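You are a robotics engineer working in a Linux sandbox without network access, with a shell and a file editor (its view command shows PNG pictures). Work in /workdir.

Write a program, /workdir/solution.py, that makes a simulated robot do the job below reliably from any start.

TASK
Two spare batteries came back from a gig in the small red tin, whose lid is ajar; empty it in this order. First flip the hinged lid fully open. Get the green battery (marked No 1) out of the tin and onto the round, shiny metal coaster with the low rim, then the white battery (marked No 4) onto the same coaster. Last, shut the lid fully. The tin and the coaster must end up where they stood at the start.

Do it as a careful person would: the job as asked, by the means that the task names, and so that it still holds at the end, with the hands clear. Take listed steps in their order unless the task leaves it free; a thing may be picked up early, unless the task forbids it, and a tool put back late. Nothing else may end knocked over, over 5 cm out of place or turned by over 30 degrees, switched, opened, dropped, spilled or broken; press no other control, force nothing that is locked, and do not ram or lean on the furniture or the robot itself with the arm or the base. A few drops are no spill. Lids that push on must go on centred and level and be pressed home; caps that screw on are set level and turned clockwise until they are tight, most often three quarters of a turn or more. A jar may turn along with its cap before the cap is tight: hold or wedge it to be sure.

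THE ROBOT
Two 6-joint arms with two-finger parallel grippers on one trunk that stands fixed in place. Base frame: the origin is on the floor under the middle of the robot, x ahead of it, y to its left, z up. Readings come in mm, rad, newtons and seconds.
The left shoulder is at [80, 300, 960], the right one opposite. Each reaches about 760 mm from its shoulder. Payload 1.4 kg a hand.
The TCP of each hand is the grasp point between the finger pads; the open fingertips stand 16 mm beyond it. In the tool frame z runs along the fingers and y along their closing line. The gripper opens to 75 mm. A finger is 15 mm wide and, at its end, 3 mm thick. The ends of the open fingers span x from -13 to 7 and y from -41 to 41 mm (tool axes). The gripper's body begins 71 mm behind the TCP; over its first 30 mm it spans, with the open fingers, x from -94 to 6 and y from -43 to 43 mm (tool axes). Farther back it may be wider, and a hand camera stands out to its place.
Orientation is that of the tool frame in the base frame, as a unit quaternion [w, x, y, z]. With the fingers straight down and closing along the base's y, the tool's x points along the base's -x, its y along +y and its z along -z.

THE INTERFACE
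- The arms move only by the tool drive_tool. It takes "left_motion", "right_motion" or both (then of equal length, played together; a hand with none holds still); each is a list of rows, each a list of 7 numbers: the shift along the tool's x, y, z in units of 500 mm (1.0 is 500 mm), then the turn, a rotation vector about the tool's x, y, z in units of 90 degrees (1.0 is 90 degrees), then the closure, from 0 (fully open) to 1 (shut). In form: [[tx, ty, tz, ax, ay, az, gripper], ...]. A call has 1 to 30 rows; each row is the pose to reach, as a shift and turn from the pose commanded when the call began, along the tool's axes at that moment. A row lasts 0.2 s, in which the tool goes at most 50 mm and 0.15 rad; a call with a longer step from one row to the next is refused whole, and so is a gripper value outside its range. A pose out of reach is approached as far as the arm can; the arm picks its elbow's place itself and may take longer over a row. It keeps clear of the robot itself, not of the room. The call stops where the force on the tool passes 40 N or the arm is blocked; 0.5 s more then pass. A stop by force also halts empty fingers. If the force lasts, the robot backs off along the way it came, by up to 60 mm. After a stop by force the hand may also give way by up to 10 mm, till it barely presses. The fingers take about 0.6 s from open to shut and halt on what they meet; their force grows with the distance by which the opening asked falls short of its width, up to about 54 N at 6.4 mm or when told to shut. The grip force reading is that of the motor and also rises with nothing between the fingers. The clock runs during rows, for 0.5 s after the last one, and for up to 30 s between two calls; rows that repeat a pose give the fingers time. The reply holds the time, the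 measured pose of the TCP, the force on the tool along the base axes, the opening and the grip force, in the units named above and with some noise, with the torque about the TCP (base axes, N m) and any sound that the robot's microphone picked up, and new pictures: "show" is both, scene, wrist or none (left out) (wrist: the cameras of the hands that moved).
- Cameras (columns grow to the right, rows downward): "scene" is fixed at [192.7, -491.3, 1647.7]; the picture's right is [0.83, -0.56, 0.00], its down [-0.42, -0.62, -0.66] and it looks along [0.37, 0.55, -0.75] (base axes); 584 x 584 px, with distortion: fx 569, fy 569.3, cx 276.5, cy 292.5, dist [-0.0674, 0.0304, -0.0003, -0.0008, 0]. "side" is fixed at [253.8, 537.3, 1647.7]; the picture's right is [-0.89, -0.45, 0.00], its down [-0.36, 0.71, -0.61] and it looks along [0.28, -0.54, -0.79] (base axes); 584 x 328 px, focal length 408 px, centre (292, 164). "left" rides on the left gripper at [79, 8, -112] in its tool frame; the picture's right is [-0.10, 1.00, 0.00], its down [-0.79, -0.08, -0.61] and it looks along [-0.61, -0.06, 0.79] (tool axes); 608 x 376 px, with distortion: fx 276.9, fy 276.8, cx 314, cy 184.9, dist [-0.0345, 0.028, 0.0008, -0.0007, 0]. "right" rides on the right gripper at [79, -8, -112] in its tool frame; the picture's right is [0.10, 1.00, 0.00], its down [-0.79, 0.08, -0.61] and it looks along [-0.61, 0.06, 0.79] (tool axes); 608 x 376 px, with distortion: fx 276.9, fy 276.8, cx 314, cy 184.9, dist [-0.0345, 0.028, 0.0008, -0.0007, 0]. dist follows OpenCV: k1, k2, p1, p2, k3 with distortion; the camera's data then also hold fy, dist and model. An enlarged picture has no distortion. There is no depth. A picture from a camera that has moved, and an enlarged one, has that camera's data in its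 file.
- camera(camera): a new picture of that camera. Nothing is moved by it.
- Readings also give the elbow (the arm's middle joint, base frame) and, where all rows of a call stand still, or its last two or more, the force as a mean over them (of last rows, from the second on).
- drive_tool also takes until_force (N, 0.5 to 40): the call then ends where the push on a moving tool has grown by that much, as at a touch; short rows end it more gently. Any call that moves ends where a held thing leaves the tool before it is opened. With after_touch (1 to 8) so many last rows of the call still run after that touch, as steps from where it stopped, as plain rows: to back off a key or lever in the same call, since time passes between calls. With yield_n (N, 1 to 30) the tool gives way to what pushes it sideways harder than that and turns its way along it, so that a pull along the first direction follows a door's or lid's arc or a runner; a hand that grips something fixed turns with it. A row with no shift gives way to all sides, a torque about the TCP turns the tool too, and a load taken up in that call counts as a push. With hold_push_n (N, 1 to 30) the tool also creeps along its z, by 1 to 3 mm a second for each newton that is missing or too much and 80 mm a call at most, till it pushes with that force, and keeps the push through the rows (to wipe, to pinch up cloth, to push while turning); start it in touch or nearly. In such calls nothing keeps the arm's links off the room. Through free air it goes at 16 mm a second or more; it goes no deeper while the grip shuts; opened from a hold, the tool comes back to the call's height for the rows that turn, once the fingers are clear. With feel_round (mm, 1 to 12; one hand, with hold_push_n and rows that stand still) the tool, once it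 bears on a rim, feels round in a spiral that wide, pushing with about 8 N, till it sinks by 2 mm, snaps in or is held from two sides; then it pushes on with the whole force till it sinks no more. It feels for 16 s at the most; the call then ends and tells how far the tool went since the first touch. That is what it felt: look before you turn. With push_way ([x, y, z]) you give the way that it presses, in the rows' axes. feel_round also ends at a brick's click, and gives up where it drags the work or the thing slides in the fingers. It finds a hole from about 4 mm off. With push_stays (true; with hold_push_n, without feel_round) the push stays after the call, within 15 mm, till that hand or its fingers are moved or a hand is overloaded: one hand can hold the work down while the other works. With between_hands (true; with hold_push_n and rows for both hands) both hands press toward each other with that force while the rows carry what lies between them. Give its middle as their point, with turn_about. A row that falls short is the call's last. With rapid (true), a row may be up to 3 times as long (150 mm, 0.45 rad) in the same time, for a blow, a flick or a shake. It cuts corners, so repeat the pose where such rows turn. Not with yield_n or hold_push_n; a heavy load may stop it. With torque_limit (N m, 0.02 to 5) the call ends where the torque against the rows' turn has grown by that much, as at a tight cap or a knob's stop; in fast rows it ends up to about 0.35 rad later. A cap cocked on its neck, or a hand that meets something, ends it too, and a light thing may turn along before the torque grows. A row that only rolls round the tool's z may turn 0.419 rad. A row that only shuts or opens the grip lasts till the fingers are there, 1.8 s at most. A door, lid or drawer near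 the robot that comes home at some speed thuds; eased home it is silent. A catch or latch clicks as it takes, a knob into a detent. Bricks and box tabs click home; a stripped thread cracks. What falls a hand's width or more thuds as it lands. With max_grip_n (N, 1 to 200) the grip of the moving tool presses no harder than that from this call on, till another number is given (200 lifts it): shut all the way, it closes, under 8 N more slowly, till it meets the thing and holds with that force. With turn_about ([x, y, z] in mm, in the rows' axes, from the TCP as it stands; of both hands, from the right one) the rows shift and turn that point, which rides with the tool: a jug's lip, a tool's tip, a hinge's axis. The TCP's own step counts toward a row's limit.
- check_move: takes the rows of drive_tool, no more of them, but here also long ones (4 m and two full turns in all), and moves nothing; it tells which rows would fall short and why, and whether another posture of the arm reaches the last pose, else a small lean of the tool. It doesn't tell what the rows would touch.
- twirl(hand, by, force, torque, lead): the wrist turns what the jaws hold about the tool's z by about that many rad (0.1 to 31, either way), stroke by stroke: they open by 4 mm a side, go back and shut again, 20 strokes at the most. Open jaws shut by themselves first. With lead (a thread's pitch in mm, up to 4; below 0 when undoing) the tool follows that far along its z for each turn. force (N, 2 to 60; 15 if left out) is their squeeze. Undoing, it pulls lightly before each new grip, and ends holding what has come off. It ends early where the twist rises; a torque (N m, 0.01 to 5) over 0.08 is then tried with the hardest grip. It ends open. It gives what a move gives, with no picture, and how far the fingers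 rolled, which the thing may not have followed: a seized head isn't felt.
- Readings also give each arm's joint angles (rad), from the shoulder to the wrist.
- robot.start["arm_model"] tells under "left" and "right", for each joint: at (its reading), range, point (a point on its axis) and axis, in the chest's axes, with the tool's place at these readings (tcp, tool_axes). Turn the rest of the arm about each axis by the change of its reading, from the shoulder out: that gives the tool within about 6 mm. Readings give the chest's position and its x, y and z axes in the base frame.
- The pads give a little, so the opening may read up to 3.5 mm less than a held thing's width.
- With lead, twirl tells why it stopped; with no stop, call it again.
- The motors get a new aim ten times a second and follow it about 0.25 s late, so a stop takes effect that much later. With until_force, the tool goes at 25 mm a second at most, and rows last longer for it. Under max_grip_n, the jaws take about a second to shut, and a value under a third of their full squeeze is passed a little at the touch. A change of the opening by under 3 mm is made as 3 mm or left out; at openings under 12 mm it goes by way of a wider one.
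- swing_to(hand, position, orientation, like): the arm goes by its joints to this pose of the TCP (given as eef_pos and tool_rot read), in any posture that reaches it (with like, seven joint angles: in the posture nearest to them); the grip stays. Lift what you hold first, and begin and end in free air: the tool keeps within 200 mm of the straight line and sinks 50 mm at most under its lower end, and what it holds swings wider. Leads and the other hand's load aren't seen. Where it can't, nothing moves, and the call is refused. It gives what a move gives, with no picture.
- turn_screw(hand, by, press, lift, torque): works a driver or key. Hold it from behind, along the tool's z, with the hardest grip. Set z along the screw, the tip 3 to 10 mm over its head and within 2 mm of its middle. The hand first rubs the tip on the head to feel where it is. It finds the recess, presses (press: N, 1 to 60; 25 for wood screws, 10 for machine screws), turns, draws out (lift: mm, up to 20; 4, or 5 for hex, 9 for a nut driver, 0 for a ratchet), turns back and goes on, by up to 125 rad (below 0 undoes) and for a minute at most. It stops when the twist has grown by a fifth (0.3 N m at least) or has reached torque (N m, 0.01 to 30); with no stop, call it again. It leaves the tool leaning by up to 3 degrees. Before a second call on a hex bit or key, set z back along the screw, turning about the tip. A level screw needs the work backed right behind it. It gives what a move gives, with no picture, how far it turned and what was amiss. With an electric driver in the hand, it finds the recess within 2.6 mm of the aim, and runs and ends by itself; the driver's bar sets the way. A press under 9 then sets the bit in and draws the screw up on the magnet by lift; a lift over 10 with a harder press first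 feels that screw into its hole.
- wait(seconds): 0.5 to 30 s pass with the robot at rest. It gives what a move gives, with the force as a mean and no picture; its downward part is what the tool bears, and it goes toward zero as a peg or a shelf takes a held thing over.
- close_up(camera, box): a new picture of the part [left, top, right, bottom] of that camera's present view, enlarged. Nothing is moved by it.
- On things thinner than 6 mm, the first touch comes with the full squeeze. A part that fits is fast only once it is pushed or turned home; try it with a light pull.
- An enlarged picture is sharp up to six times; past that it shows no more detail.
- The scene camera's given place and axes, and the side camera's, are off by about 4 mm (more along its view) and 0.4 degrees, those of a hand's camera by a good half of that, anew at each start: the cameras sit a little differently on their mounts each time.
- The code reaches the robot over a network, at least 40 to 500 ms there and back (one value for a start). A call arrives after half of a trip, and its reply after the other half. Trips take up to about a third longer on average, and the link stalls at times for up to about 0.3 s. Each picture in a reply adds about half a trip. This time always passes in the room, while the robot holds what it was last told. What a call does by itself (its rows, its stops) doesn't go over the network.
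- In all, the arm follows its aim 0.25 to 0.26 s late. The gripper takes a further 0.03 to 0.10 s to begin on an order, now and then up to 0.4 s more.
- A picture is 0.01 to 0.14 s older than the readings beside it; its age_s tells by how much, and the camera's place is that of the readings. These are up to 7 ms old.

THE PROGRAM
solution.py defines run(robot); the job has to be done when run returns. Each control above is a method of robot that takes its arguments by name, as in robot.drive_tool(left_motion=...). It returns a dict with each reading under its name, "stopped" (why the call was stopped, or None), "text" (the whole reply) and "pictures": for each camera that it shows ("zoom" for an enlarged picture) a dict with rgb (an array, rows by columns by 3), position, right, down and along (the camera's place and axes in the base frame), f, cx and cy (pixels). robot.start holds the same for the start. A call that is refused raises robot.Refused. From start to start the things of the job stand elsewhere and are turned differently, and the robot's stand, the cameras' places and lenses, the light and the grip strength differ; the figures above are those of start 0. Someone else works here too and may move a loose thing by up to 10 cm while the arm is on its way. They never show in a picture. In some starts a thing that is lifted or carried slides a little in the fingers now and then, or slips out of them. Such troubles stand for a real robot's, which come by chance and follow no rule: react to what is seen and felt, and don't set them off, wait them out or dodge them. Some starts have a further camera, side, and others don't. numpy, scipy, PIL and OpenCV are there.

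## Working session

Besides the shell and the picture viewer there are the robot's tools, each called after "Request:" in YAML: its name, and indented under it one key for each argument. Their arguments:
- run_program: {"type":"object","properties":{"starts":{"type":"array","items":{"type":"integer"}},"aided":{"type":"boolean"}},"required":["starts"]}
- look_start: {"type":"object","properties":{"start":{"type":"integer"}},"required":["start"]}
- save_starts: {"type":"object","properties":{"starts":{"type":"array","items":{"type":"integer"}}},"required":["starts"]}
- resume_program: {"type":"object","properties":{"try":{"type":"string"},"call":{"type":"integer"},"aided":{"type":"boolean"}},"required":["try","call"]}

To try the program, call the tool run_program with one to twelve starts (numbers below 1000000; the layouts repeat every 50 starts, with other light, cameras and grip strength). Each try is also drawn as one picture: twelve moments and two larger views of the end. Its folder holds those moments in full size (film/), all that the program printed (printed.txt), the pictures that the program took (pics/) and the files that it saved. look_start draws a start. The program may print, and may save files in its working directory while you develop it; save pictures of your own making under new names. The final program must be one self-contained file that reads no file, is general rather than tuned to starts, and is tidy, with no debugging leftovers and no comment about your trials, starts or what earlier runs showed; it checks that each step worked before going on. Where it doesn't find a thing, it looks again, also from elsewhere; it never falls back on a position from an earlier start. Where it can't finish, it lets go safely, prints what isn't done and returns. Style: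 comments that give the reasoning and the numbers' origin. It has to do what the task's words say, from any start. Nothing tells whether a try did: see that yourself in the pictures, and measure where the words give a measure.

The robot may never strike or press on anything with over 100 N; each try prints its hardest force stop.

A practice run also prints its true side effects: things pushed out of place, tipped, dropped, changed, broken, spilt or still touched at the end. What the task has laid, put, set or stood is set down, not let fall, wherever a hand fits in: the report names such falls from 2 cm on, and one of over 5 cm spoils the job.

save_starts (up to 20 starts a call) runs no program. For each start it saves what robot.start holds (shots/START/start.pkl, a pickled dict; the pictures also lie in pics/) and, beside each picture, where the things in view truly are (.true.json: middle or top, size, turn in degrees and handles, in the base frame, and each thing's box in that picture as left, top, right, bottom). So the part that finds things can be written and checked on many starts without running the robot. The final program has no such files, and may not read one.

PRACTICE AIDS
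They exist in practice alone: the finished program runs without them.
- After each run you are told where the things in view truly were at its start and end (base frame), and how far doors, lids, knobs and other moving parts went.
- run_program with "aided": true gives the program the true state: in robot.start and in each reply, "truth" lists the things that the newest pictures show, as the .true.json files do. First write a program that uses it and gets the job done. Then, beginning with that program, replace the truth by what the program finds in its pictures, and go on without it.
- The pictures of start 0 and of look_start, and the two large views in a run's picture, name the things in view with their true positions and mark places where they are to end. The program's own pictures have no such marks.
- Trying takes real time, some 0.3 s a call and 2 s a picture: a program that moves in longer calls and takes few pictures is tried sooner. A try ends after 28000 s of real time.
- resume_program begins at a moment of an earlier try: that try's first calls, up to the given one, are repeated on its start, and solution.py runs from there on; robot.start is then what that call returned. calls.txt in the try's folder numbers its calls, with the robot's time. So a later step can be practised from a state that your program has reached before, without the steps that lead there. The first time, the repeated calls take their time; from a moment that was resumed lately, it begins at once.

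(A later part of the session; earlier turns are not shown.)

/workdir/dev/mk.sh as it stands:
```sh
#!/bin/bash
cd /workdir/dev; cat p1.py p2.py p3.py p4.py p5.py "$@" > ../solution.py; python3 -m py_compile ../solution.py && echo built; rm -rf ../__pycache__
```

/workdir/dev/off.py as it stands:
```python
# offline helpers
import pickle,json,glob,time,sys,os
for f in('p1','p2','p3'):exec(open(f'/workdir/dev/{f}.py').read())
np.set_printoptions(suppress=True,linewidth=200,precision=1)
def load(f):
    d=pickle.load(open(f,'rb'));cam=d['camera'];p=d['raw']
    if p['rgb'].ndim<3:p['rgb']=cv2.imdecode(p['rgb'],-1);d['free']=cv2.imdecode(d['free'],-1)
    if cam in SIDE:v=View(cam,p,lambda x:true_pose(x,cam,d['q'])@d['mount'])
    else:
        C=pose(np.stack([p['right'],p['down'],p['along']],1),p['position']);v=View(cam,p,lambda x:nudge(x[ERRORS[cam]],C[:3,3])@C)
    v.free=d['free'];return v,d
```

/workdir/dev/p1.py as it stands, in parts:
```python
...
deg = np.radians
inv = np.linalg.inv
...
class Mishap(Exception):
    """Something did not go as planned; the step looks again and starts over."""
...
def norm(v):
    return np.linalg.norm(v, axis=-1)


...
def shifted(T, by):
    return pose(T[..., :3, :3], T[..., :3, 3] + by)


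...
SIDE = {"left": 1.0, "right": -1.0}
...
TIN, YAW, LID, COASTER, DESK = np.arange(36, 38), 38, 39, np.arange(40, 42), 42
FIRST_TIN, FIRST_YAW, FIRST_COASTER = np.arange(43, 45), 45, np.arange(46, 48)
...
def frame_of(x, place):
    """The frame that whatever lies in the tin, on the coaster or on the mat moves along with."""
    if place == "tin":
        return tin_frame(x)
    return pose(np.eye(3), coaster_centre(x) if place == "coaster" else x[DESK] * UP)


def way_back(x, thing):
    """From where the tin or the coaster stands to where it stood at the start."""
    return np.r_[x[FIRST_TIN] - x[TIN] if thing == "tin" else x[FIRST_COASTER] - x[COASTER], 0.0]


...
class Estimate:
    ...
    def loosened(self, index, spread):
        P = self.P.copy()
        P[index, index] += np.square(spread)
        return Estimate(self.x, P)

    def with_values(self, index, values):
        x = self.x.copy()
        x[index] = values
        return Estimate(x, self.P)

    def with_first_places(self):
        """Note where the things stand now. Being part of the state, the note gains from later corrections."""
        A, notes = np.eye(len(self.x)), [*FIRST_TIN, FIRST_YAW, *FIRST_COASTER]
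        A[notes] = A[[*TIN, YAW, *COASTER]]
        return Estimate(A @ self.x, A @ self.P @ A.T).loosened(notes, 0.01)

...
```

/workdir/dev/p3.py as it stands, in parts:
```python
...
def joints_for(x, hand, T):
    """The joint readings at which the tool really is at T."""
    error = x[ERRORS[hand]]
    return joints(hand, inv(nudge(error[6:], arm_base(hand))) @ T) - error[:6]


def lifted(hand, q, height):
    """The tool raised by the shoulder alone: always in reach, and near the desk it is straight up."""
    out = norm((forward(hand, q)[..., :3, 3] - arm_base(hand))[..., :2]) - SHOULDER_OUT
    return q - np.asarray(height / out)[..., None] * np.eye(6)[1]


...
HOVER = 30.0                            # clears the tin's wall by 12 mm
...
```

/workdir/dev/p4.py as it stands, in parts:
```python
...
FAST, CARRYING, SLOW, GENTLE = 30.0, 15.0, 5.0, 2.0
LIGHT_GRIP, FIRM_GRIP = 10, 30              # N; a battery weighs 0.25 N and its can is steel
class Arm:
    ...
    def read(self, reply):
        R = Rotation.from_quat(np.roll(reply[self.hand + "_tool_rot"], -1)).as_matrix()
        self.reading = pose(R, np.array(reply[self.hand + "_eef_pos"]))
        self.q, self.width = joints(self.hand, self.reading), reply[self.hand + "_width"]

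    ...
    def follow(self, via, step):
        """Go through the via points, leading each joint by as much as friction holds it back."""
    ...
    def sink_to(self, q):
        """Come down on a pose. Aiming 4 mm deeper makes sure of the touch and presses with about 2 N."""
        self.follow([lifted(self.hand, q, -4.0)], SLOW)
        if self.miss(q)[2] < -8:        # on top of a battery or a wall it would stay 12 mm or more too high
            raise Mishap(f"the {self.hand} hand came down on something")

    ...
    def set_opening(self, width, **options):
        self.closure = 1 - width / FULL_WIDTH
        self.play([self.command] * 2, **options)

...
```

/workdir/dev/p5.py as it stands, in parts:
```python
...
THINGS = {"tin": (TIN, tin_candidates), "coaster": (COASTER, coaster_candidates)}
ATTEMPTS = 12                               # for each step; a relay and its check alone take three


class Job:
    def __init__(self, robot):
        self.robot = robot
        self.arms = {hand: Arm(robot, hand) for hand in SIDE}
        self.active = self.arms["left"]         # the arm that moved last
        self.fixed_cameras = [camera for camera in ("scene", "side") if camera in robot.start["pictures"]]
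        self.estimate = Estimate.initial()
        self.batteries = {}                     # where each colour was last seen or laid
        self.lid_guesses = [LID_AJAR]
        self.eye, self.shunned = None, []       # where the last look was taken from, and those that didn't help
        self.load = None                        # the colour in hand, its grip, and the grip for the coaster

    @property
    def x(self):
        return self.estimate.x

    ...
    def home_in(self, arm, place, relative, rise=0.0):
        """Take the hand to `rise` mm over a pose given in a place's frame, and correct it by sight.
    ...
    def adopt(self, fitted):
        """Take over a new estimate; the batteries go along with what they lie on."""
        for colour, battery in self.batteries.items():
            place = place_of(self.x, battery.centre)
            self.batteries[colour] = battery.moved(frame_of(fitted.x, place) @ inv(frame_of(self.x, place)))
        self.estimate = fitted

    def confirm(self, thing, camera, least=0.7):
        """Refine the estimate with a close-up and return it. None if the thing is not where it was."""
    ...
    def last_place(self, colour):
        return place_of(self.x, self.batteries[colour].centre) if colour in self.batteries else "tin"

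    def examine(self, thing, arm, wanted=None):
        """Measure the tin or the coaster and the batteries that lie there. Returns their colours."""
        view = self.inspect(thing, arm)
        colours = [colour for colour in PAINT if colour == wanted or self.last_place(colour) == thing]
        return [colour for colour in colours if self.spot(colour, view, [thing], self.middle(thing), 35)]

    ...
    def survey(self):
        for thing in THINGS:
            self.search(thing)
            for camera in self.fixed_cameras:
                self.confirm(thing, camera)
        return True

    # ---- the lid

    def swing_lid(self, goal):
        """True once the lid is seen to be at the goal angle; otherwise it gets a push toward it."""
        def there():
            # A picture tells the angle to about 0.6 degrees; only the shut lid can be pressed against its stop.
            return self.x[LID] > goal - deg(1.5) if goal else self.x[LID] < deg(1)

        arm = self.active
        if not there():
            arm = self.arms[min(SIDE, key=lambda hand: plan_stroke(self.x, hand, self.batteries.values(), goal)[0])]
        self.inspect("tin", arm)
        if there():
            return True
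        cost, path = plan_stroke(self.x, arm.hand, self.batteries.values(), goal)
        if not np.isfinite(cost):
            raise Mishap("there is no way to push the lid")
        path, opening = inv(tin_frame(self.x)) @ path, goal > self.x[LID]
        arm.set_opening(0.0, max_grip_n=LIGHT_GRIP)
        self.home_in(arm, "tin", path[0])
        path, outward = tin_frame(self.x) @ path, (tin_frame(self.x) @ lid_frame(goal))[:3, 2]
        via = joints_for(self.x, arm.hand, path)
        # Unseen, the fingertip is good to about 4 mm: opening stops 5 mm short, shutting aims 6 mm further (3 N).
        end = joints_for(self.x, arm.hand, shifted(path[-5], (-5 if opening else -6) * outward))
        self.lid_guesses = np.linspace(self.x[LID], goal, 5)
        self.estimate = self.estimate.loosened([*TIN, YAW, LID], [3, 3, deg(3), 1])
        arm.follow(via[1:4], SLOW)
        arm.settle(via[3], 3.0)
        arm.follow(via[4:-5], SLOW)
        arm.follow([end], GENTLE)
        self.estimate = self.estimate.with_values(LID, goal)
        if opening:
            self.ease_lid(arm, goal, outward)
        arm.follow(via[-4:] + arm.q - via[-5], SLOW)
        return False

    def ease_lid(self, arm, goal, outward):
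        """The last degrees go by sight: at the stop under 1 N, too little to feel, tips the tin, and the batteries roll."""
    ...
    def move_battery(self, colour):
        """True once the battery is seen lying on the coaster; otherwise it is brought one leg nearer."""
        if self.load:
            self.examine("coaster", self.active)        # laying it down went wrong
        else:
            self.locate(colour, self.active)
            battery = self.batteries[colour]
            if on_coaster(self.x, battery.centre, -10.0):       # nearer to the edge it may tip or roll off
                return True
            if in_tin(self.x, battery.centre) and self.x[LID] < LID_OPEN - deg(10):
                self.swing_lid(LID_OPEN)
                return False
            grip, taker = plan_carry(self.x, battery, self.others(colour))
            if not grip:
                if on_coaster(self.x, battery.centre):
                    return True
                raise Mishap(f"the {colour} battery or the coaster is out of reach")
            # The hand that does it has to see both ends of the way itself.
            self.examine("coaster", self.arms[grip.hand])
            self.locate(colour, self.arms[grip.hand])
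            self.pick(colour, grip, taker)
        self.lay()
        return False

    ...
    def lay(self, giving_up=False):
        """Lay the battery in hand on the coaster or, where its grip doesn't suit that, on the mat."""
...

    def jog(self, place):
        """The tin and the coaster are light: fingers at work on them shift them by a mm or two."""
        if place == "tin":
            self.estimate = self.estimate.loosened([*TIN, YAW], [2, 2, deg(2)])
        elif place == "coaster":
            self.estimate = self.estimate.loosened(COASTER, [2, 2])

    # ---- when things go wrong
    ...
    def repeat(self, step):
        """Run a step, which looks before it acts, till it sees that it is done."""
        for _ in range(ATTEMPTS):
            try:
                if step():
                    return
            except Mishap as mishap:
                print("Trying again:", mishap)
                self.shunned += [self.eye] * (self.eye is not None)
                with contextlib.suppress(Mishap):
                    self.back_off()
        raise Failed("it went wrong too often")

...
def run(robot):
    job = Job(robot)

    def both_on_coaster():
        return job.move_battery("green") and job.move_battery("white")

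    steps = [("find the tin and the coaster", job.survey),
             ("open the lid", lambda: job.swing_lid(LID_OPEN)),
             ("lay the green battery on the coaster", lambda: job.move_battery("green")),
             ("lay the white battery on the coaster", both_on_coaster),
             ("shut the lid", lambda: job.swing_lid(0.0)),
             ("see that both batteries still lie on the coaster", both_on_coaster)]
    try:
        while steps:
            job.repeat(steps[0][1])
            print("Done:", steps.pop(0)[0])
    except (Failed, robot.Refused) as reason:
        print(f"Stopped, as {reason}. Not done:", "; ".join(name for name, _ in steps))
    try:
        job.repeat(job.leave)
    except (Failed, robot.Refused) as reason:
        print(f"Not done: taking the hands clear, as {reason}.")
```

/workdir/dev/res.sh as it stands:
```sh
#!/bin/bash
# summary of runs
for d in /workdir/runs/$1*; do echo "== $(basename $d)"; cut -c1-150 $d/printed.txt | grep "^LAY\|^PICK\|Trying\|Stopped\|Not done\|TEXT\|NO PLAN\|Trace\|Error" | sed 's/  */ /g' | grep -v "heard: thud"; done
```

```bash
cd /workdir/dev; python3 - <<'EOF'
s=open('p5.py').read()
s=s.replace('''ATTEMPTS = 12                               # for each step; a relay and its check alone take three
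''','''ROUNDS = 20                                 # for each step; a relay and its check alone take three
''').replace("range(ATTEMPTS)","range(ROUNDS)")
s=s.replace('''and the grip for the coaster

''','''and the grip for the coaster
        self.shoves_left = dict.fromkeys(THINGS, 7)         # 10 cm take three

''')
s=s.replace('''                self.confirm(thing, camera)
        return True
''','''                self.confirm(thing, camera)
        self.estimate = self.estimate.with_first_places()
        return True

    # ---- keeping the tin and the coaster in their places

    def astray(self, thing):
        """Whether it is further from its first place than handling explains. Batteries on it make a push a risk."""
        loaded = any(self.last_place(colour) == thing for colour in self.batteries)
        return norm(way_back(self.x, thing)) > (20 if loaded else 10)

    def put_back(self, thing):
        """True once the thing stands in its first place, or can't be got there; otherwise it gets a push toward it."""
        if not self.astray(thing) or not self.shoves_left[thing]:
            return True
        cost, hand = min((plan_shove(self.x, hand, thing, self.batteries.values())[0], hand) for hand in SIDE)
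        if not np.isfinite(cost):
            return True
        if self.load:
            self.lay(giving_up=True)
            return False
        arm = self.arms[hand]
        self.shoves_left[thing] -= 1
        self.examine(thing, arm)
        cost, path = plan_shove(self.x, hand, thing, self.batteries.values())
        if not np.isfinite(cost):
            raise Mishap(f"there is no way to push the {thing}")
        path = inv(frame_of(self.x, thing)) @ path
        arm.set_opening(0.0, max_grip_n=LIGHT_GRIP)
        arm.sink_to(self.home_in(arm, thing, path[0], HOVER))
        behind, touching, end = frame_of(self.x, thing) @ path
        index, push = THINGS[thing][0], (end - touching)[:3, 3]
        self.adopt(self.estimate.with_values(index, self.x[index] + push[:2]))
        self.jog(thing, 8.0)
        arm.follow(joints_for(self.x, hand, np.array([touching, end])), GENTLE)
        clear = joints_for(self.x, hand, shifted(behind, push))
        arm.follow([clear, lifted(hand, clear, HOVER)], SLOW)
        self.examine(thing, arm)
        return False
''')
s=s.replace('''        if self.load:
            self.examine("coaster", self.active)        # laying it down went wrong
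''','''        if not self.put_back("coaster"):
            return False
        if self.load:
            self.examine("coaster", self.active)        # laying it down went wrong
''')
s=s.replace('''    def jog(self, place):
        """The tin and the coaster are light: fingers at work on them shift them by a mm or two."""
        if place == "tin":
            self.estimate = self.estimate.loosened([*TIN, YAW], [2, 2, deg(2)])
        elif place == "coaster":
            self.estimate = self.estimate.loosened(COASTER, [2, 2])
''','''    def jog(self, place, by=2.0):
        """The tin and the coaster are light: fingers at work on them shift them by some mm and degrees."""
        if place == "tin":
            self.estimate = self.estimate.loosened([*TIN, YAW], [by, by, deg(by)])
        elif place == "coaster":
            self.estimate = self.estimate.loosened(COASTER, [by, by])
''')
s=s.replace('''             ("shut the lid", lambda: job.swing_lid(0.0)),
''','''             ("shut the lid", lambda: job.swing_lid(0.0) and job.put_back("tin")),
''')
s=s.replace('''            print("Done:", steps.pop(0)[0])
''','''            print("Done:", steps.pop(0)[0])
        for thing in filter(job.astray, THINGS):
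            print(f"Not done: putting the {thing} back; it stands {norm(way_back(job.x, thing)):.0f} mm from its place")
''')
open('p5.py','w').write(s)
s=open('off.py').read()
s=s.replace("    d=pickle.load(open(f,'rb'));","    d=pickle.load(open(f,'rb'))\n    if len(d['x'])==43:d['x']=np.r_[d['x'],d['x'][[36,37,38,40,41]]];P=np.eye(48);P[:43,:43]=d['P'];d['P']=P\n    ")
open('off.py','w').write(s)
EOF
cat >> dbg.py <<'EOF'
_ps=plan_shove
def plan_shove(x,hand,thing,b):
    c,p=_ps(x,hand,thing,b)
    tr=[k['centre'] for k in (_G.get('truth') or []) if 'battery' in k['name'] or 'coaster' in k['name']]
    print(f'SHOVE {thing} {hand} cost {c:.1f} back {way_back(x,thing)[:2]} yaw {np.degrees(x[YAW]-x[FIRST_YAW]):.0f} push {(p[2]-p[1])[:2,3]}',tr if np.isfinite(c) else '');return c,p
EOF
sed -i 's/\^LAY\\|/^LAY\\|^SHOVE\\|^DROP\\|/' res.sh; ./mk.sh dbg.py
```

```text
built
```

Request:
run_program:
  starts: [67]
  aided: true

```text
start 67: the program ran to its end; ended at 254 s after 119 calls; force stops 0; side effects: none; picture: runs/038_start67/film.png
truly, at the start (base frame, mm): pick tin lid middle [521.0, 101.0, 971.0], turned to 29.6 degrees (shut 0.0, open 115.0); rechargeable battery middle [508.0, 110.0, 942.0], turned -90.0 degrees; metal coaster middle [522.0, -20.0, 937.0], turned 70.0 degrees; rechargeable battery middle [533.0, 90.0, 942.0], turned -90.0 degrees; desk up key middle [382.0, -546.0, 887.0], slid to -0.0 (shut 0.0, open 2.0); desk down key middle [382.0, -572.0, 887.0], slid to -0.0 (shut 0.0, open 2.0); clear key middle [520.0, 369.0, 946.0], slid to -0.0 (shut 0.0, open 2.0); keypad full stop key middle [520.0, 388.0, 946.0], slid to -0.0 (shut 0.0, open 2.0); keypad zero key middle [520.0, 416.0, 946.0], slid to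 -0.0 (shut 0.0, open 2.0); right arrow key middle [520.0, 449.0, 946.0], slid to -0.0 (shut 0.0, open 2.0); down arrow key middle [520.0, 468.0, 946.0], slid to -0.0 (shut 0.0, open 2.0); keypad enter key middle [540.0, 369.0, 947.0], slid to -0.0 (shut 0.0, open 2.0); keypad three key middle [540.0, 388.0, 947.0], slid to -0.0 (shut 0.0, open 2.0); keypad two key middle [540.0, 406.0, 947.0], slid to -0.0 (shut 0.0, open 2.0); left arrow key middle [520.0, 486.0, 946.0], slid to -0.0 (shut 0.0, open 2.0); keypad one key middle [540.0, 425.0, 947.0], slid to -0.0 (shut 0.0, open 2.0)
truly, at the end (base frame, mm): pick tin lid middle [518.0, 97.0, 954.0], turned to -0.0 degrees (shut 0.0, open 115.0); rechargeable battery middle [527.0, -9.0, 948.0], turned -125.0 degrees; metal coaster middle [522.0, -20.0, 937.0], turned 70.0 degrees; rechargeable battery middle [510.0, -37.0, 948.0], turned -125.0 degrees; clear key middle [520.0, 369.0, 946.0], slid to -0.0 (shut 0.0, open 2.0); keypad full stop key middle [520.0, 388.0, 946.0], slid to -0.0 (shut 0.0, open 2.0); keypad zero key middle [520.0, 416.0, 946.0], slid to -0.0 (shut 0.0, open 2.0); right arrow key middle [520.0, 449.0, 946.0], slid to -0.0 (shut 0.0, open 2.0); down arrow key middle [520.0, 468.0, 946.0], slid to -0.0 (shut 0.0, open 2.0); keypad enter key middle [540.0, 369.0, 947.0], slid to -0.0 (shut 0.0, open 2.0); keypad three key middle [540.0, 388.0, 947.0], slid to -0.0 (shut 0.0, open 2.0); keypad two key middle [540.0, 406.0, 947.0], slid to -0.0 (shut 0.0, open 2.0); keypad one key middle [540.0, 425.0, 947.0], slid to -0.0 (shut 0.0, open 2.0); desk up key middle [382.0, -546.0, 887.0], slid to -0.0 (shut 0.0, open 2.0); left arrow key middle [520.0, 486.0, 946.0], slid to -0.0 (shut 0.0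, open 2.0); up arrow key middle [540.0, 468.0, 947.0], slid to -0.0 (shut 0.0, open 2.0)
truly, parts that move: pick tin lid turns from 0 (shut) to 115 (open) degrees: 29.6 at the start, -0 to 114.6 on the way, -0 at the end; desk up key slides from 0 (shut) to 2 (open) mm: -0 at the start, -0 to -0 on the way, -0 at the end; desk down key slides from 0 (shut) to 2 (open) mm: -0 at the start, -0 to -0 on the way, -0 at the end; clear key slides from 0 (shut) to 2 (open) mm: -0 at the start, -0 to -0 on the way, -0 at the end; keypad full stop key slides from 0 (shut) to 2 (open) mm: -0 at the start, -0 to -0 on the way, -0 at the end; keypad zero key slides from 0 (shut) to 2 (open) mm: -0 at the start, -0 to -0 on the way, -0 at the end; right arrow key slides from 0 (shut) to 2 (open) mm: -0 at the start, -0 to -0 on the way, -0 at the end; down arrow key slides from 0 (shut) to 2 (open) mm: -0 at the start, -0 to -0 on the way, -0 at the end
oaster [514.7 -35.7 948. ] yaw -38 true [510. -37. 948.] 0.4s
    left to [ 469.6  -13.2 1038.9] miss [ 0.5 -0.8  2.1] w 74.9 t 195.9 F [-4.8, 4.8, -2.5]
  [42] fit coaster left q 1.00 s 1.5 tin [523.6 102.5] yaw -39.3 lid 114.6 co [526.3 -18.7] desk 933.0 0.0s
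  [43] green 0.83 coaster [530.5  -6.7 948. ] yaw -34 true [527.  -9. 948.] 0.2s
  [44] white 1.01 coaster [514.3 -34.9 948. ] yaw -37 true [510. -37. 948.] 0.4s
Done: lay the white battery on the coaster
    left to [ 491.1   96.2 1025.2] miss [-1.2 -0.5 -1. ] w 74.9 t 200.2 F [4.3, -3.0, 1.3]
  [45] fit tin left q 0.99 s 1.0 tin [523.9 101.3] yaw -39.5 lid 114.6 co [526.5 -18.2] desk 933.0 0.1s
    open 0.0 -> 0.0 t 206.9
    left to [ 538.7  197.9 1022.5] miss [-1.2  0.6 -2.1] w 0.0 t 214.8 F [-5.9, -0.9, -0.8]
  [46] fit tin left q 1.00 s 1.3 tin [523.1 101.5] yaw -39.4 lid 114.7 co [526.1 -17.8] desk 933.2 0.1s
    left to [ 537.8  198.  1021. ] miss [ 0.1 -0.   4. ] w 0.0 t 216.8 F [1.4, 0.4, 1.4]
    left to [ 537.8  198.  1021. ] miss [-0.2  0.3  2.6] w 0.0 t 218.5 F [-1.6, -0.2, -0.2]
    left to [553.5 157.  997. ] miss [ 0.9 -0.4 -0.7] w 0.0 t 222.4 F [0.1, 1.1, 0.7]
    left to [508.4 102.7 978.2] miss [0.2 0.  0.3] w 0.0 t 229.2 F [5.5, 0.5, 0.7]
TEXT heard: thud
    left to [506.9 100.8 962. ] miss [-1.1  0.6 -5.4] w 0.0 t 232.3 F [4.6, 0.8, 1.1]
    left to [492.8 141.4 995. ] miss [-1.3  0.2  0.8] w 0.0 t 236.6 F [-0.3, -0.7, -0.5]
    left to [ 504.7  121.9 1022.7] miss [-0.9  0.2  3.3] w 74.5 t 241.7 F [-4.6, 1.6, -2.2]
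  [47] fit tin left q 0.95 s 0.6 tin [522.4 100.3] yaw -39.1 lid 0.6 co [526.1 -17.8] desk 933.2 0.1s
Done: shut the lid
    left to [ 480.     8.6 1036.2] miss [3.1 2.2 0.9] w 74.5 t 244.8 F [3.1, -2.0, 1.2]
  [48] fit coaster left q 1.00 s 1.0 tin [522.3 101.1] yaw -39.1 lid 0.4 co [526. -18.] desk 933.2 0.0s
  [49] green 0.88 coaster [530.8  -6.4 948.2] yaw -35 true [527.  -9. 948.] 0.3s
  [50] white 1.05 coaster [514.6 -34.5 948.2] yaw -34 true [510. -37. 948.] 0.4s
    left to [ 479.8    7.1 1037.4] miss [ 1.5 -0.3  1.6] w 74.5 t 247.7 F [0.3, -0.7, -1.1]
  [51] fit coaster left q 1.00 s 0.9 tin [522.3 101.1] yaw -39.1 lid 0.4 co [526.  -17.9] desk 933.2 0.1s
  [52] green 0.87 coaster [530.5  -5.8 948.2] yaw -31 true [527.  -9. 948.] 0.3s
  [53] white 1.04 coaster [514.6 -34.4 948.2] yaw -34 true [510. -37. 948.] 0.6s
Done: see that both batteries still lie on the coaster
    left to [ 322.4  378.7 1060. ] miss [ 1.  -1.2 -0.9] w 74.5 t 253.8 F [2.0, 0.4, 2.5]
```

```bash
cd /workdir/dev; ./res.sh 038; cat > inj2.py <<'EOF'
# development only: pretend that the things first stood elsewhere, to try the pushing
_S={}
_mb=Job.move_battery
def _move(self,colour):
    if colour not in _S:
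        if not _S:
            best=None
            for a in np.random.default_rng(int(self.x[COASTER][0])).uniform(0,6.28,50):
                d=70*np.array([np.cos(a),np.sin(a)]);p=self.x[COASTER]+d
                if norm(p-self.x[TIN])>125 and 450<p[0]<660:break
            _S['d']=d;self.estimate.x[FIRST_TIN]+=[-30,30];self.estimate.x[FIRST_YAW]+=deg(15)
        _S[colour]=1;self.estimate.x[FIRST_COASTER]+=_S['d']*(1 if colour=='green' else -1)
    return _mb(self,colour)
Job.move_battery=_move
EOF
./mk.sh dbg.py inj2.py
```

```text
== 038_start67
PICK green cost 5.9 w 20.0 at [506.2 112.9 951.1]
LAY green cost 0.1 at [532.7 -9. 947.7] yaw -34 twist 0 slope 0
PICK white cost 2.4 w 20.0 at [530.7 90.7 951.6]
LAY white cost 1.5 at [515.1 -34.4 948. ] yaw -34 twist 0 slope 0
built
```

```bash
cd /workdir/dev; cat > inj2.py <<'EOF'
# development only: pretend that the things first stood elsewhere, to try the pushing
_S={}
_lay2=Job.lay
def _l(self,giving_up=False):
    if 'd' not in _S and self.load[1] is self.load[2]:
        for a in np.random.default_rng(int(self.x[COASTER][0])).uniform(0,6.28,50):
            d=70*np.array([np.cos(a),np.sin(a)]);p=self.x[COASTER]+d
            if norm(p-self.x[TIN])>125 and 450<p[0]<660:break
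        _S['d']=d;self.estimate.x[FIRST_TIN]+=[-30,30];self.estimate.x[FIRST_YAW]+=deg(15)
        self.estimate.x[FIRST_COASTER]+=d
        raise Mishap('PRETEND moved')
    return _lay2(self,giving_up)
Job.lay=_l
_mb=Job.move_battery
def _move(self,colour):
    if colour=='white' and colour not in _S:
        _S[colour]=1;self.estimate.x[FIRST_COASTER]-=_S['d']
    return _mb(self,colour)
Job.move_battery=_move
EOF
./mk.sh dbg.py inj2.py
```

```text
built
```

Request:
run_program:
  starts: [69,70]
  aided: true

```text
start 69: the program ran to its end; ended at 100 s after 50 calls; force stops 0; side effects: cell is still touched; picture: runs/039_start69/film.png
truly, at the start (base frame, mm): pick tin lid middle [571.0, 101.0, 971.0], turned to 29.6 degrees (shut 0.0, open 115.0); rechargeable battery middle [558.0, 110.0, 942.0], turned -90.0 degrees; metal coaster middle [546.0, -39.0, 937.0], turned -25.0 degrees; rechargeable battery middle [583.0, 90.0, 942.0], turned -90.0 degrees; clear key middle [570.0, 369.0, 946.0], slid to -0.0 (shut 0.0, open 2.0); keypad full stop key middle [570.0, 388.0, 946.0], slid to -0.0 (shut 0.0, open 2.0); keypad zero key middle [570.0, 416.0, 946.0], slid to -0.0 (shut 0.0, open 2.0); keypad enter key middle [590.0, 369.0, 947.0], slid to -0.0 (shut 0.0, open 2.0); keypad three key middle [590.0, 388.0, 947.0], slid to -0.0 (shut 0.0, open 2.0); right arrow key middle [570.0, 449.0, 946.0], slid to -0.0 (shut 0.0, open 2.0); keypad two key middle [590.0, 406.0, 947.0], slid to -0.0 (shut 0.0, open 2.0); keypad one key middle [590.0, 425.0, 947.0], slid to -0.0 (shut 0.0, open 2.0); down arrow key middle [570.0, 468.0, 946.0], slid to -0.0 (shut 0.0, open 2.0); keypad equals key middle [611.0, 369.0, 948.0],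 slid to -0.0 (shut 0.0, open 2.0); keypad six key middle [611.0, 388.0, 948.0], slid to -0.0 (shut 0.0, open 2.0); left arrow key middle [570.0, 486.0, 946.0], slid to -0.0 (shut 0.0, open 2.0)
truly, at the end (base frame, mm): pick tin lid middle [600.0, 135.0, 987.0], turned to 113.3 degrees (shut 0.0, open 115.0); rechargeable battery middle [555.0, 113.0, 990.0], turned -90.0 degrees; metal coaster middle [546.0, -39.0, 937.0], turned -25.0 degrees; rechargeable battery middle [583.0, 89.0, 942.0], turned -90.0 degrees; pick tin middle [570.0, 100.0, 943.0], turned -40.0 degrees; desk mat middle [632.0, 113.0, 932.0], turned -90.0 degrees; clear key middle [570.0, 369.0, 946.0], slid to -0.0 (shut 0.0, open 2.0); keypad enter key middle [590.0, 369.0, 947.0], slid to -0.0 (shut 0.0, open 2.0); keypad equals key middle [611.0, 369.0, 948.0], slid to -0.0 (shut 0.0, open 2.0); keypad plus key middle [632.0, 369.0, 950.0], slid to -0.0 (shut 0.0, open 2.0); keypad minus key middle [653.0, 369.0, 951.0], slid to -0.0 (shut 0.0, open 2.0); keypad full stop key middle [570.0, 388.0, 946.0], slid to -0.0 (shut 0.0, open 2.0); keypad three key middle [590.0, 388.0, 947.0], slid to -0.0 (shut 0.0, open 2.0); calculator key middle [669.0, 369.0, 952.0], slid to -0.0 (shut 0.0, open 2.0); keypad six key middle [611.0, 388.0, 948.0], slid to -0.0 (shut 0.0, open 2.0); keypad nine key middle [632.0, 388.0, 950.0], slid to -0.0 (shut 0.0, open 2.0)
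truly, parts that move: pick tin lid turns from 0 (shut) to 115 (open) degrees: 29.6 at the start, 29.6 to 113.3 on the way, 113.3 at the end; clear key slides from 0 (shut) to 2 (open) mm: -0 at the start, -0 to -0 on the way, -0 at the end; keypad full stop key slides from 0 (shut) to 2 (open) mm: -0 at the start, -0 to -0 on the way, -0 at the end; keypad zero key slides from 0 (shut) to 2 (open) mm: -0 at the start, -0 to -0 on the way, -0 at the end; keypad enter key slides from 0 (shut) to 2 (open) mm: -0 at the start, -0 to -0 on the way, -0 at the end; keypad three key slides from 0 (shut) to 2 (open) mm: -0 at the start, -0 to -0 on the way, -0 at the end; right arrow key slides from 0 (shut) to 2 (open) mm: -0 at the start, -0 to -0 on the way, -0 at the end; keypad two key slides from 0 (shut) to 2 (open) mm: -0 at the start, -0 to -0 on the way, -0 at the end
y the green battery down
LAY green cost 0.1 at [539.1 -51.6 945.2] yaw -35 twist 0 slope -0
Trying again: there is no way to lay the green battery down
LAY green cost 0.1 at [539.1 -51.6 945.2] yaw -35 twist 0 slope -0
Trying again: there is no way to lay the green battery down
LAY green cost 0.1 at [539.1 -51.6 945.2] yaw -35 twist 0 slope -0
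Trying again: there is no way to lay the green battery down
LAY green cost 0.1 at [539.1 -51.6 945.2] yaw -35 twist 0 slope -0
Trying again: there is no way to lay the green battery down
LAY green cost 0.1 at [539.1 -51.6 945.2] yaw -35 twist 0 slope -0
Trying again: there is no way to lay the green battery down
LAY green cost 0.1 at [539.1 -51.6 945.2] yaw -35 twist 0 slope -0
Trying again: there is no way to lay the green battery down
LAY green cost 0.1 at [539.1 -51.6 945.2] yaw -35 twist 0 slope -0
Trying again: there is no way to lay the green battery down
LAY green cost 0.1 at [539.1 -51.6 945.2] yaw -35 twist 0 slope -0
Trying again: there is no way to lay the green battery down
LAY green cost 0.1 at [539.1 -51.6 945.2] yaw -35 twist 0 slope -0
Trying again: there is no way to lay the green battery down
LAY green cost 0.1 at [539.1 -51.6 945.2] yaw -35 twist 0 slope -0
Trying again: there is no way to lay the green battery down
LAY green cost 0.1 at [539.1 -51.6 945.2] yaw -35 twist 0 slope -0
Trying again: there is no way to lay the green battery down
LAY green cost 0.1 at [539.1 -51.6 945.2] yaw -35 twist 0 slope -0
Trying again: there is no way to lay the green battery down
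LAY green cost 0.1 at [539.1 -51.6 945.2] yaw -35 twist 0 slope -0
Trying again: there is no way to lay the green battery down
LAY green cost 0.1 at [539.1 -51.6 945.2] yaw -35 twist 0 slope -0
Trying again: there is no way to lay the green battery down
LAY green cost 0.1 at [539.1 -51.6 945.2] yaw -35 twist 0 slope -0
Trying again: there is no way to lay the green battery down
LAY green cost 0.1 at [539.1 -51.6 945.2] yaw -35 twist 0 slope -0
Trying again: there is no way to lay the green battery down
LAY green cost 0.1 at [539.1 -51.6 945.2] yaw -35 twist 0 slope -0
Trying again: there is no way to lay the green battery down
LAY green cost 0.1 at [539.1 -51.6 945.2] yaw -35 twist 0 slope -0
Trying again: there is no way to lay the green battery down
LAY green cost 0.1 at [539.1 -51.6 945.2] yaw -35 twist 0 slope -0
Trying again: there is no way to lay the green battery down
Not done: taking the hands clear, as it went wrong too often.

start 70: the program ran to its end; ended at 585 s after 229 calls; force stops 0; side effects: none; picture: runs/039_start70/film.png
truly, at the start (base frame, mm): pick tin lid middle [571.0, 51.0, 971.0], turned to 29.6 degrees (shut 0.0, open 115.0); rechargeable battery middle [558.0, 60.0, 942.0], turned -90.0 degrees; metal coaster middle [637.0, -72.0, 937.0], turned 113.0 degrees; rechargeable battery middle [583.0, 40.0, 942.0], turned -90.0 degrees; clear key middle [570.0, 319.0, 946.0], slid to -0.0 (shut 0.0, open 2.0); keypad full stop key middle [570.0, 338.0, 946.0], slid to -0.0 (shut 0.0, open 2.0); keypad zero key middle [570.0, 366.0, 946.0], slid to -0.0 (shut 0.0, open 2.0); right arrow key middle [570.0, 399.0, 946.0], slid to -0.0 (shut 0.0, open 2.0); keypad enter key middle [590.0, 319.0, 947.0], slid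 to -0.0 (shut 0.0, open 2.0); keypad three key middle [590.0, 338.0, 947.0], slid to -0.0 (shut 0.0, open 2.0); down arrow key middle [570.0, 418.0, 946.0], slid to -0.0 (shut 0.0, open 2.0); keypad two key middle [590.0, 356.0, 947.0], slid to -0.0 (shut 0.0, open 2.0); keypad one key middle [590.0, 375.0, 947.0], slid to -0.0 (shut 0.0, open 2.0); left arrow key middle [570.0, 436.0, 946.0], slid to -0.0 (shut 0.0, open 2.0); keypad equals key middle [611.0, 319.0, 948.0], slid to -0.0 (shut 0.0, open 2.0); keypad six key middle [611.0, 338.0, 948.0], slid to -0.0 (shut 0.0, open 2.0)
truly, at the end (base frame, mm): pick tin lid middle [543.0, 68.0, 954.0], turned to -0.0 degrees (shut 0.0, open 115.0); rechargeable battery middle [643.0, -95.0, 948.0], turned -75.0 degrees; metal coaster middle [638.0, -78.0, 937.0], turned 112.0 degrees; rechargeable battery middle [634.0, -64.0, 948.0], turned -77.0 degrees; clear key middle [570.0, 319.0, 946.0], slid to -0.0 (shut 0.0, open 2.0); keypad full stop key middle [570.0, 338.0, 946.0], slid to -0.0 (shut 0.0, open 2.0); keypad zero key middle [570.0, 366.0, 946.0], slid to -0.0 (shut 0.0, open 2.0); right arrow key middle [570.0, 399.0, 946.0], slid to -0.0 (shut 0.0, open 2.0); keypad enter key middle [590.0, 319.0, 947.0], slid to -0.0 (shut 0.0, open 2.0); keypad three key middle [590.0, 338.0, 947.0], slid to -0.0 (shut 0.0, open 2.0); keypad two key middle [590.0, 356.0, 947.0], slid to -0.0 (shut 0.0, open 2.0); down arrow key middle [570.0, 418.0, 946.0], slid to -0.0 (shut 0.0, open 2.0); keypad one key middle [590.0, 375.0, 947.0], slid to -0.0 (shut 0.0, open 2.0); left arrow key middle [570.0, 436.0, 946.0], slid to -0.0 (shut 0.0, open 2.0); keypad equals key middle [611.0, 319.0, 948.0], slid to -0.0 (shut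 0.0, open 2.0); keypad six key middle [611.0, 338.0, 948.0], slid to -0.0 (shut 0.0, open 2.0)
truly, parts that move: pick tin lid turns from 0 (shut) to 115 (open) degrees: 29.6 at the start, -0 to 115 on the way, -0 at the end; clear key slides from 0 (shut) to 2 (open) mm: -0 at the start, -0 to -0 on the way, -0 at the end; keypad full stop key slides from 0 (shut) to 2 (open) mm: -0 at the start, -0 to -0 on the way, -0 at the end; keypad zero key slides from 0 (shut) to 2 (open) mm: -0 at the start, -0 to -0 on the way, -0 at the end; right arrow key slides from 0 (shut) to 2 (open) mm: -0 at the start, -0 to -0 on the way, -0 at the end; keypad enter key slides from 0 (shut) to 2 (open) mm: -0 at the start, -0 to -0 on the way, -0 at the end; keypad three key slides from 0 (shut) to 2 (open) mm: -0 at the start, -0 to -0 on the way, -0 at the end; down arrow key slides from 0 (shut) to 2 (open) mm: -0 at the start, -0 to -0 on the way, -0 at the end
in [555.6  56.5] yaw -38.2 lid 0.1 co [634.7 -80. ] desk 934.9 0.1s
SHOVE tin left cost 3.4 back [-19.7  23.2] yaw -13 push [-19.7  23.2] [[643.0, -95.0, 948.0], [638.0, -78.0, 937.0], [634.0, -64.0, 948.0]]
SHOVE tin right cost 1.3 back [-19.7  23.2] yaw -13 push [-19.7  23.2] [[643.0, -95.0, 948.0], [638.0, -78.0, 937.0], [634.0, -64.0, 948.0]]
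    right to [ 519.6   51.2 1022.4] miss [ 0.4 -1.1 -0.7] w 75.1 t 538.3 F [-4.1, -3.2, -2.7]
  [76] fit tin right q 0.94 s 0.4 tin [555.8  56.5] yaw -38.2 lid 0.1 co [634.7 -80. ] desk 934.9 0.1s
SHOVE tin right cost 1.3 back [-19.9  23.3] yaw -13 push [-19.9  23.3] [[643.0, -95.0, 948.0], [638.0, -78.0, 937.0], [634.0, -64.0, 948.0]]
    open 0.0 -> 0.0 t 545.1
    right to [602.3   4.2 990.3] miss [1.2 0.1 1.8] w 0.0 t 549.2 F [-6.3, -2.9, -1.4]
  [77] fit tin right q 0.67 s 0.5 tin [555.7  56.4] yaw -38.2 lid 0.1 co [634.7 -80. ] desk 934.9 0.1s
    right to [602.5   5.2 956.5] miss [-0.8 -0.8 -3.2] w 0.0 t 552.6 F [-2.1, 0.1, 1.2]
    right to [577.2  35.1 960.8] miss [-4.3  4.1 -1.9] w 0.0 t 559.7 F [6.6, 2.3, 1.3]
    right to [581.8  28.5 990.6] miss [ 0.8 -0.7  1.8] w 0.0 t 563.6 F [1.8, 0.3, -1.7]
    right to [ 499.4   73.8 1022.7] miss [ 1.2 -1.  -1.1] w 75.1 t 567.6 F [-0.6, -1.4, -2.0]
  [78] fit tin right q 0.92 s 1.2 tin [539.3  71.8] yaw -37.6 lid 0.1 co [634.7 -80. ] desk 934.9 0.1s
    right to [ 503.2   65.9 1023.1] miss [1.8 0.  2.9] w 75.1 t 570.3 F [5.1, 4.9, 2.8]
  [79] fit tin right q 0.94 s 1.8 tin [539.5  71.5] yaw -37.6 lid 0.2 co [634.7 -80. ] desk 934.9 0.1s
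Done: shut the lid
    right to [ 589.7  -96.9 1039.8] miss [-1.7 -0.3 -4.7] w 75.1 t 574.2 F [4.2, 3.3, 1.7]
  [80] fit coaster right q 1.00 s 1.3 tin [541.2  69. ] yaw -37.9 lid 0.2 co [634.3 -79.7] desk 934.9 0.1s
  [81] green 0.93 coaster [638.8 -97.2 949.9] yaw 16 true [643. -95. 948.] 0.3s
  [82] white 1.03 coaster [629.8 -65.7 949.9] yaw 16 true [634. -64. 948.] 0.6s
    right to [ 588.   -93.  1039.4] miss [-0.1 -1.3 -3.7] w 75.1 t 577.7 F [2.0, 0.7, 0.6]
  [83] fit coaster right q 1.00 s 1.3 tin [541.2  68.9] yaw -37.9 lid 0.2 co [634.3 -79.7] desk 934.9 0.1s
  [84] green 0.94 coaster [638.7 -97.3 949.9] yaw 16 true [643. -95. 948.] 0.3s
  [85] white 1.02 coaster [629.7 -65.9 949.9] yaw 15 true [634. -64. 948.] 0.6s
Done: see that both batteries still lie on the coaster
Not done: putting the tin back; it stands 12 mm from its place
    right to [ 337.1 -300.3 1060. ] miss [ 1.4 -2.3 -0.9] w 75.1 t 585.0 F [2.4, 1.3, 1.2]
```

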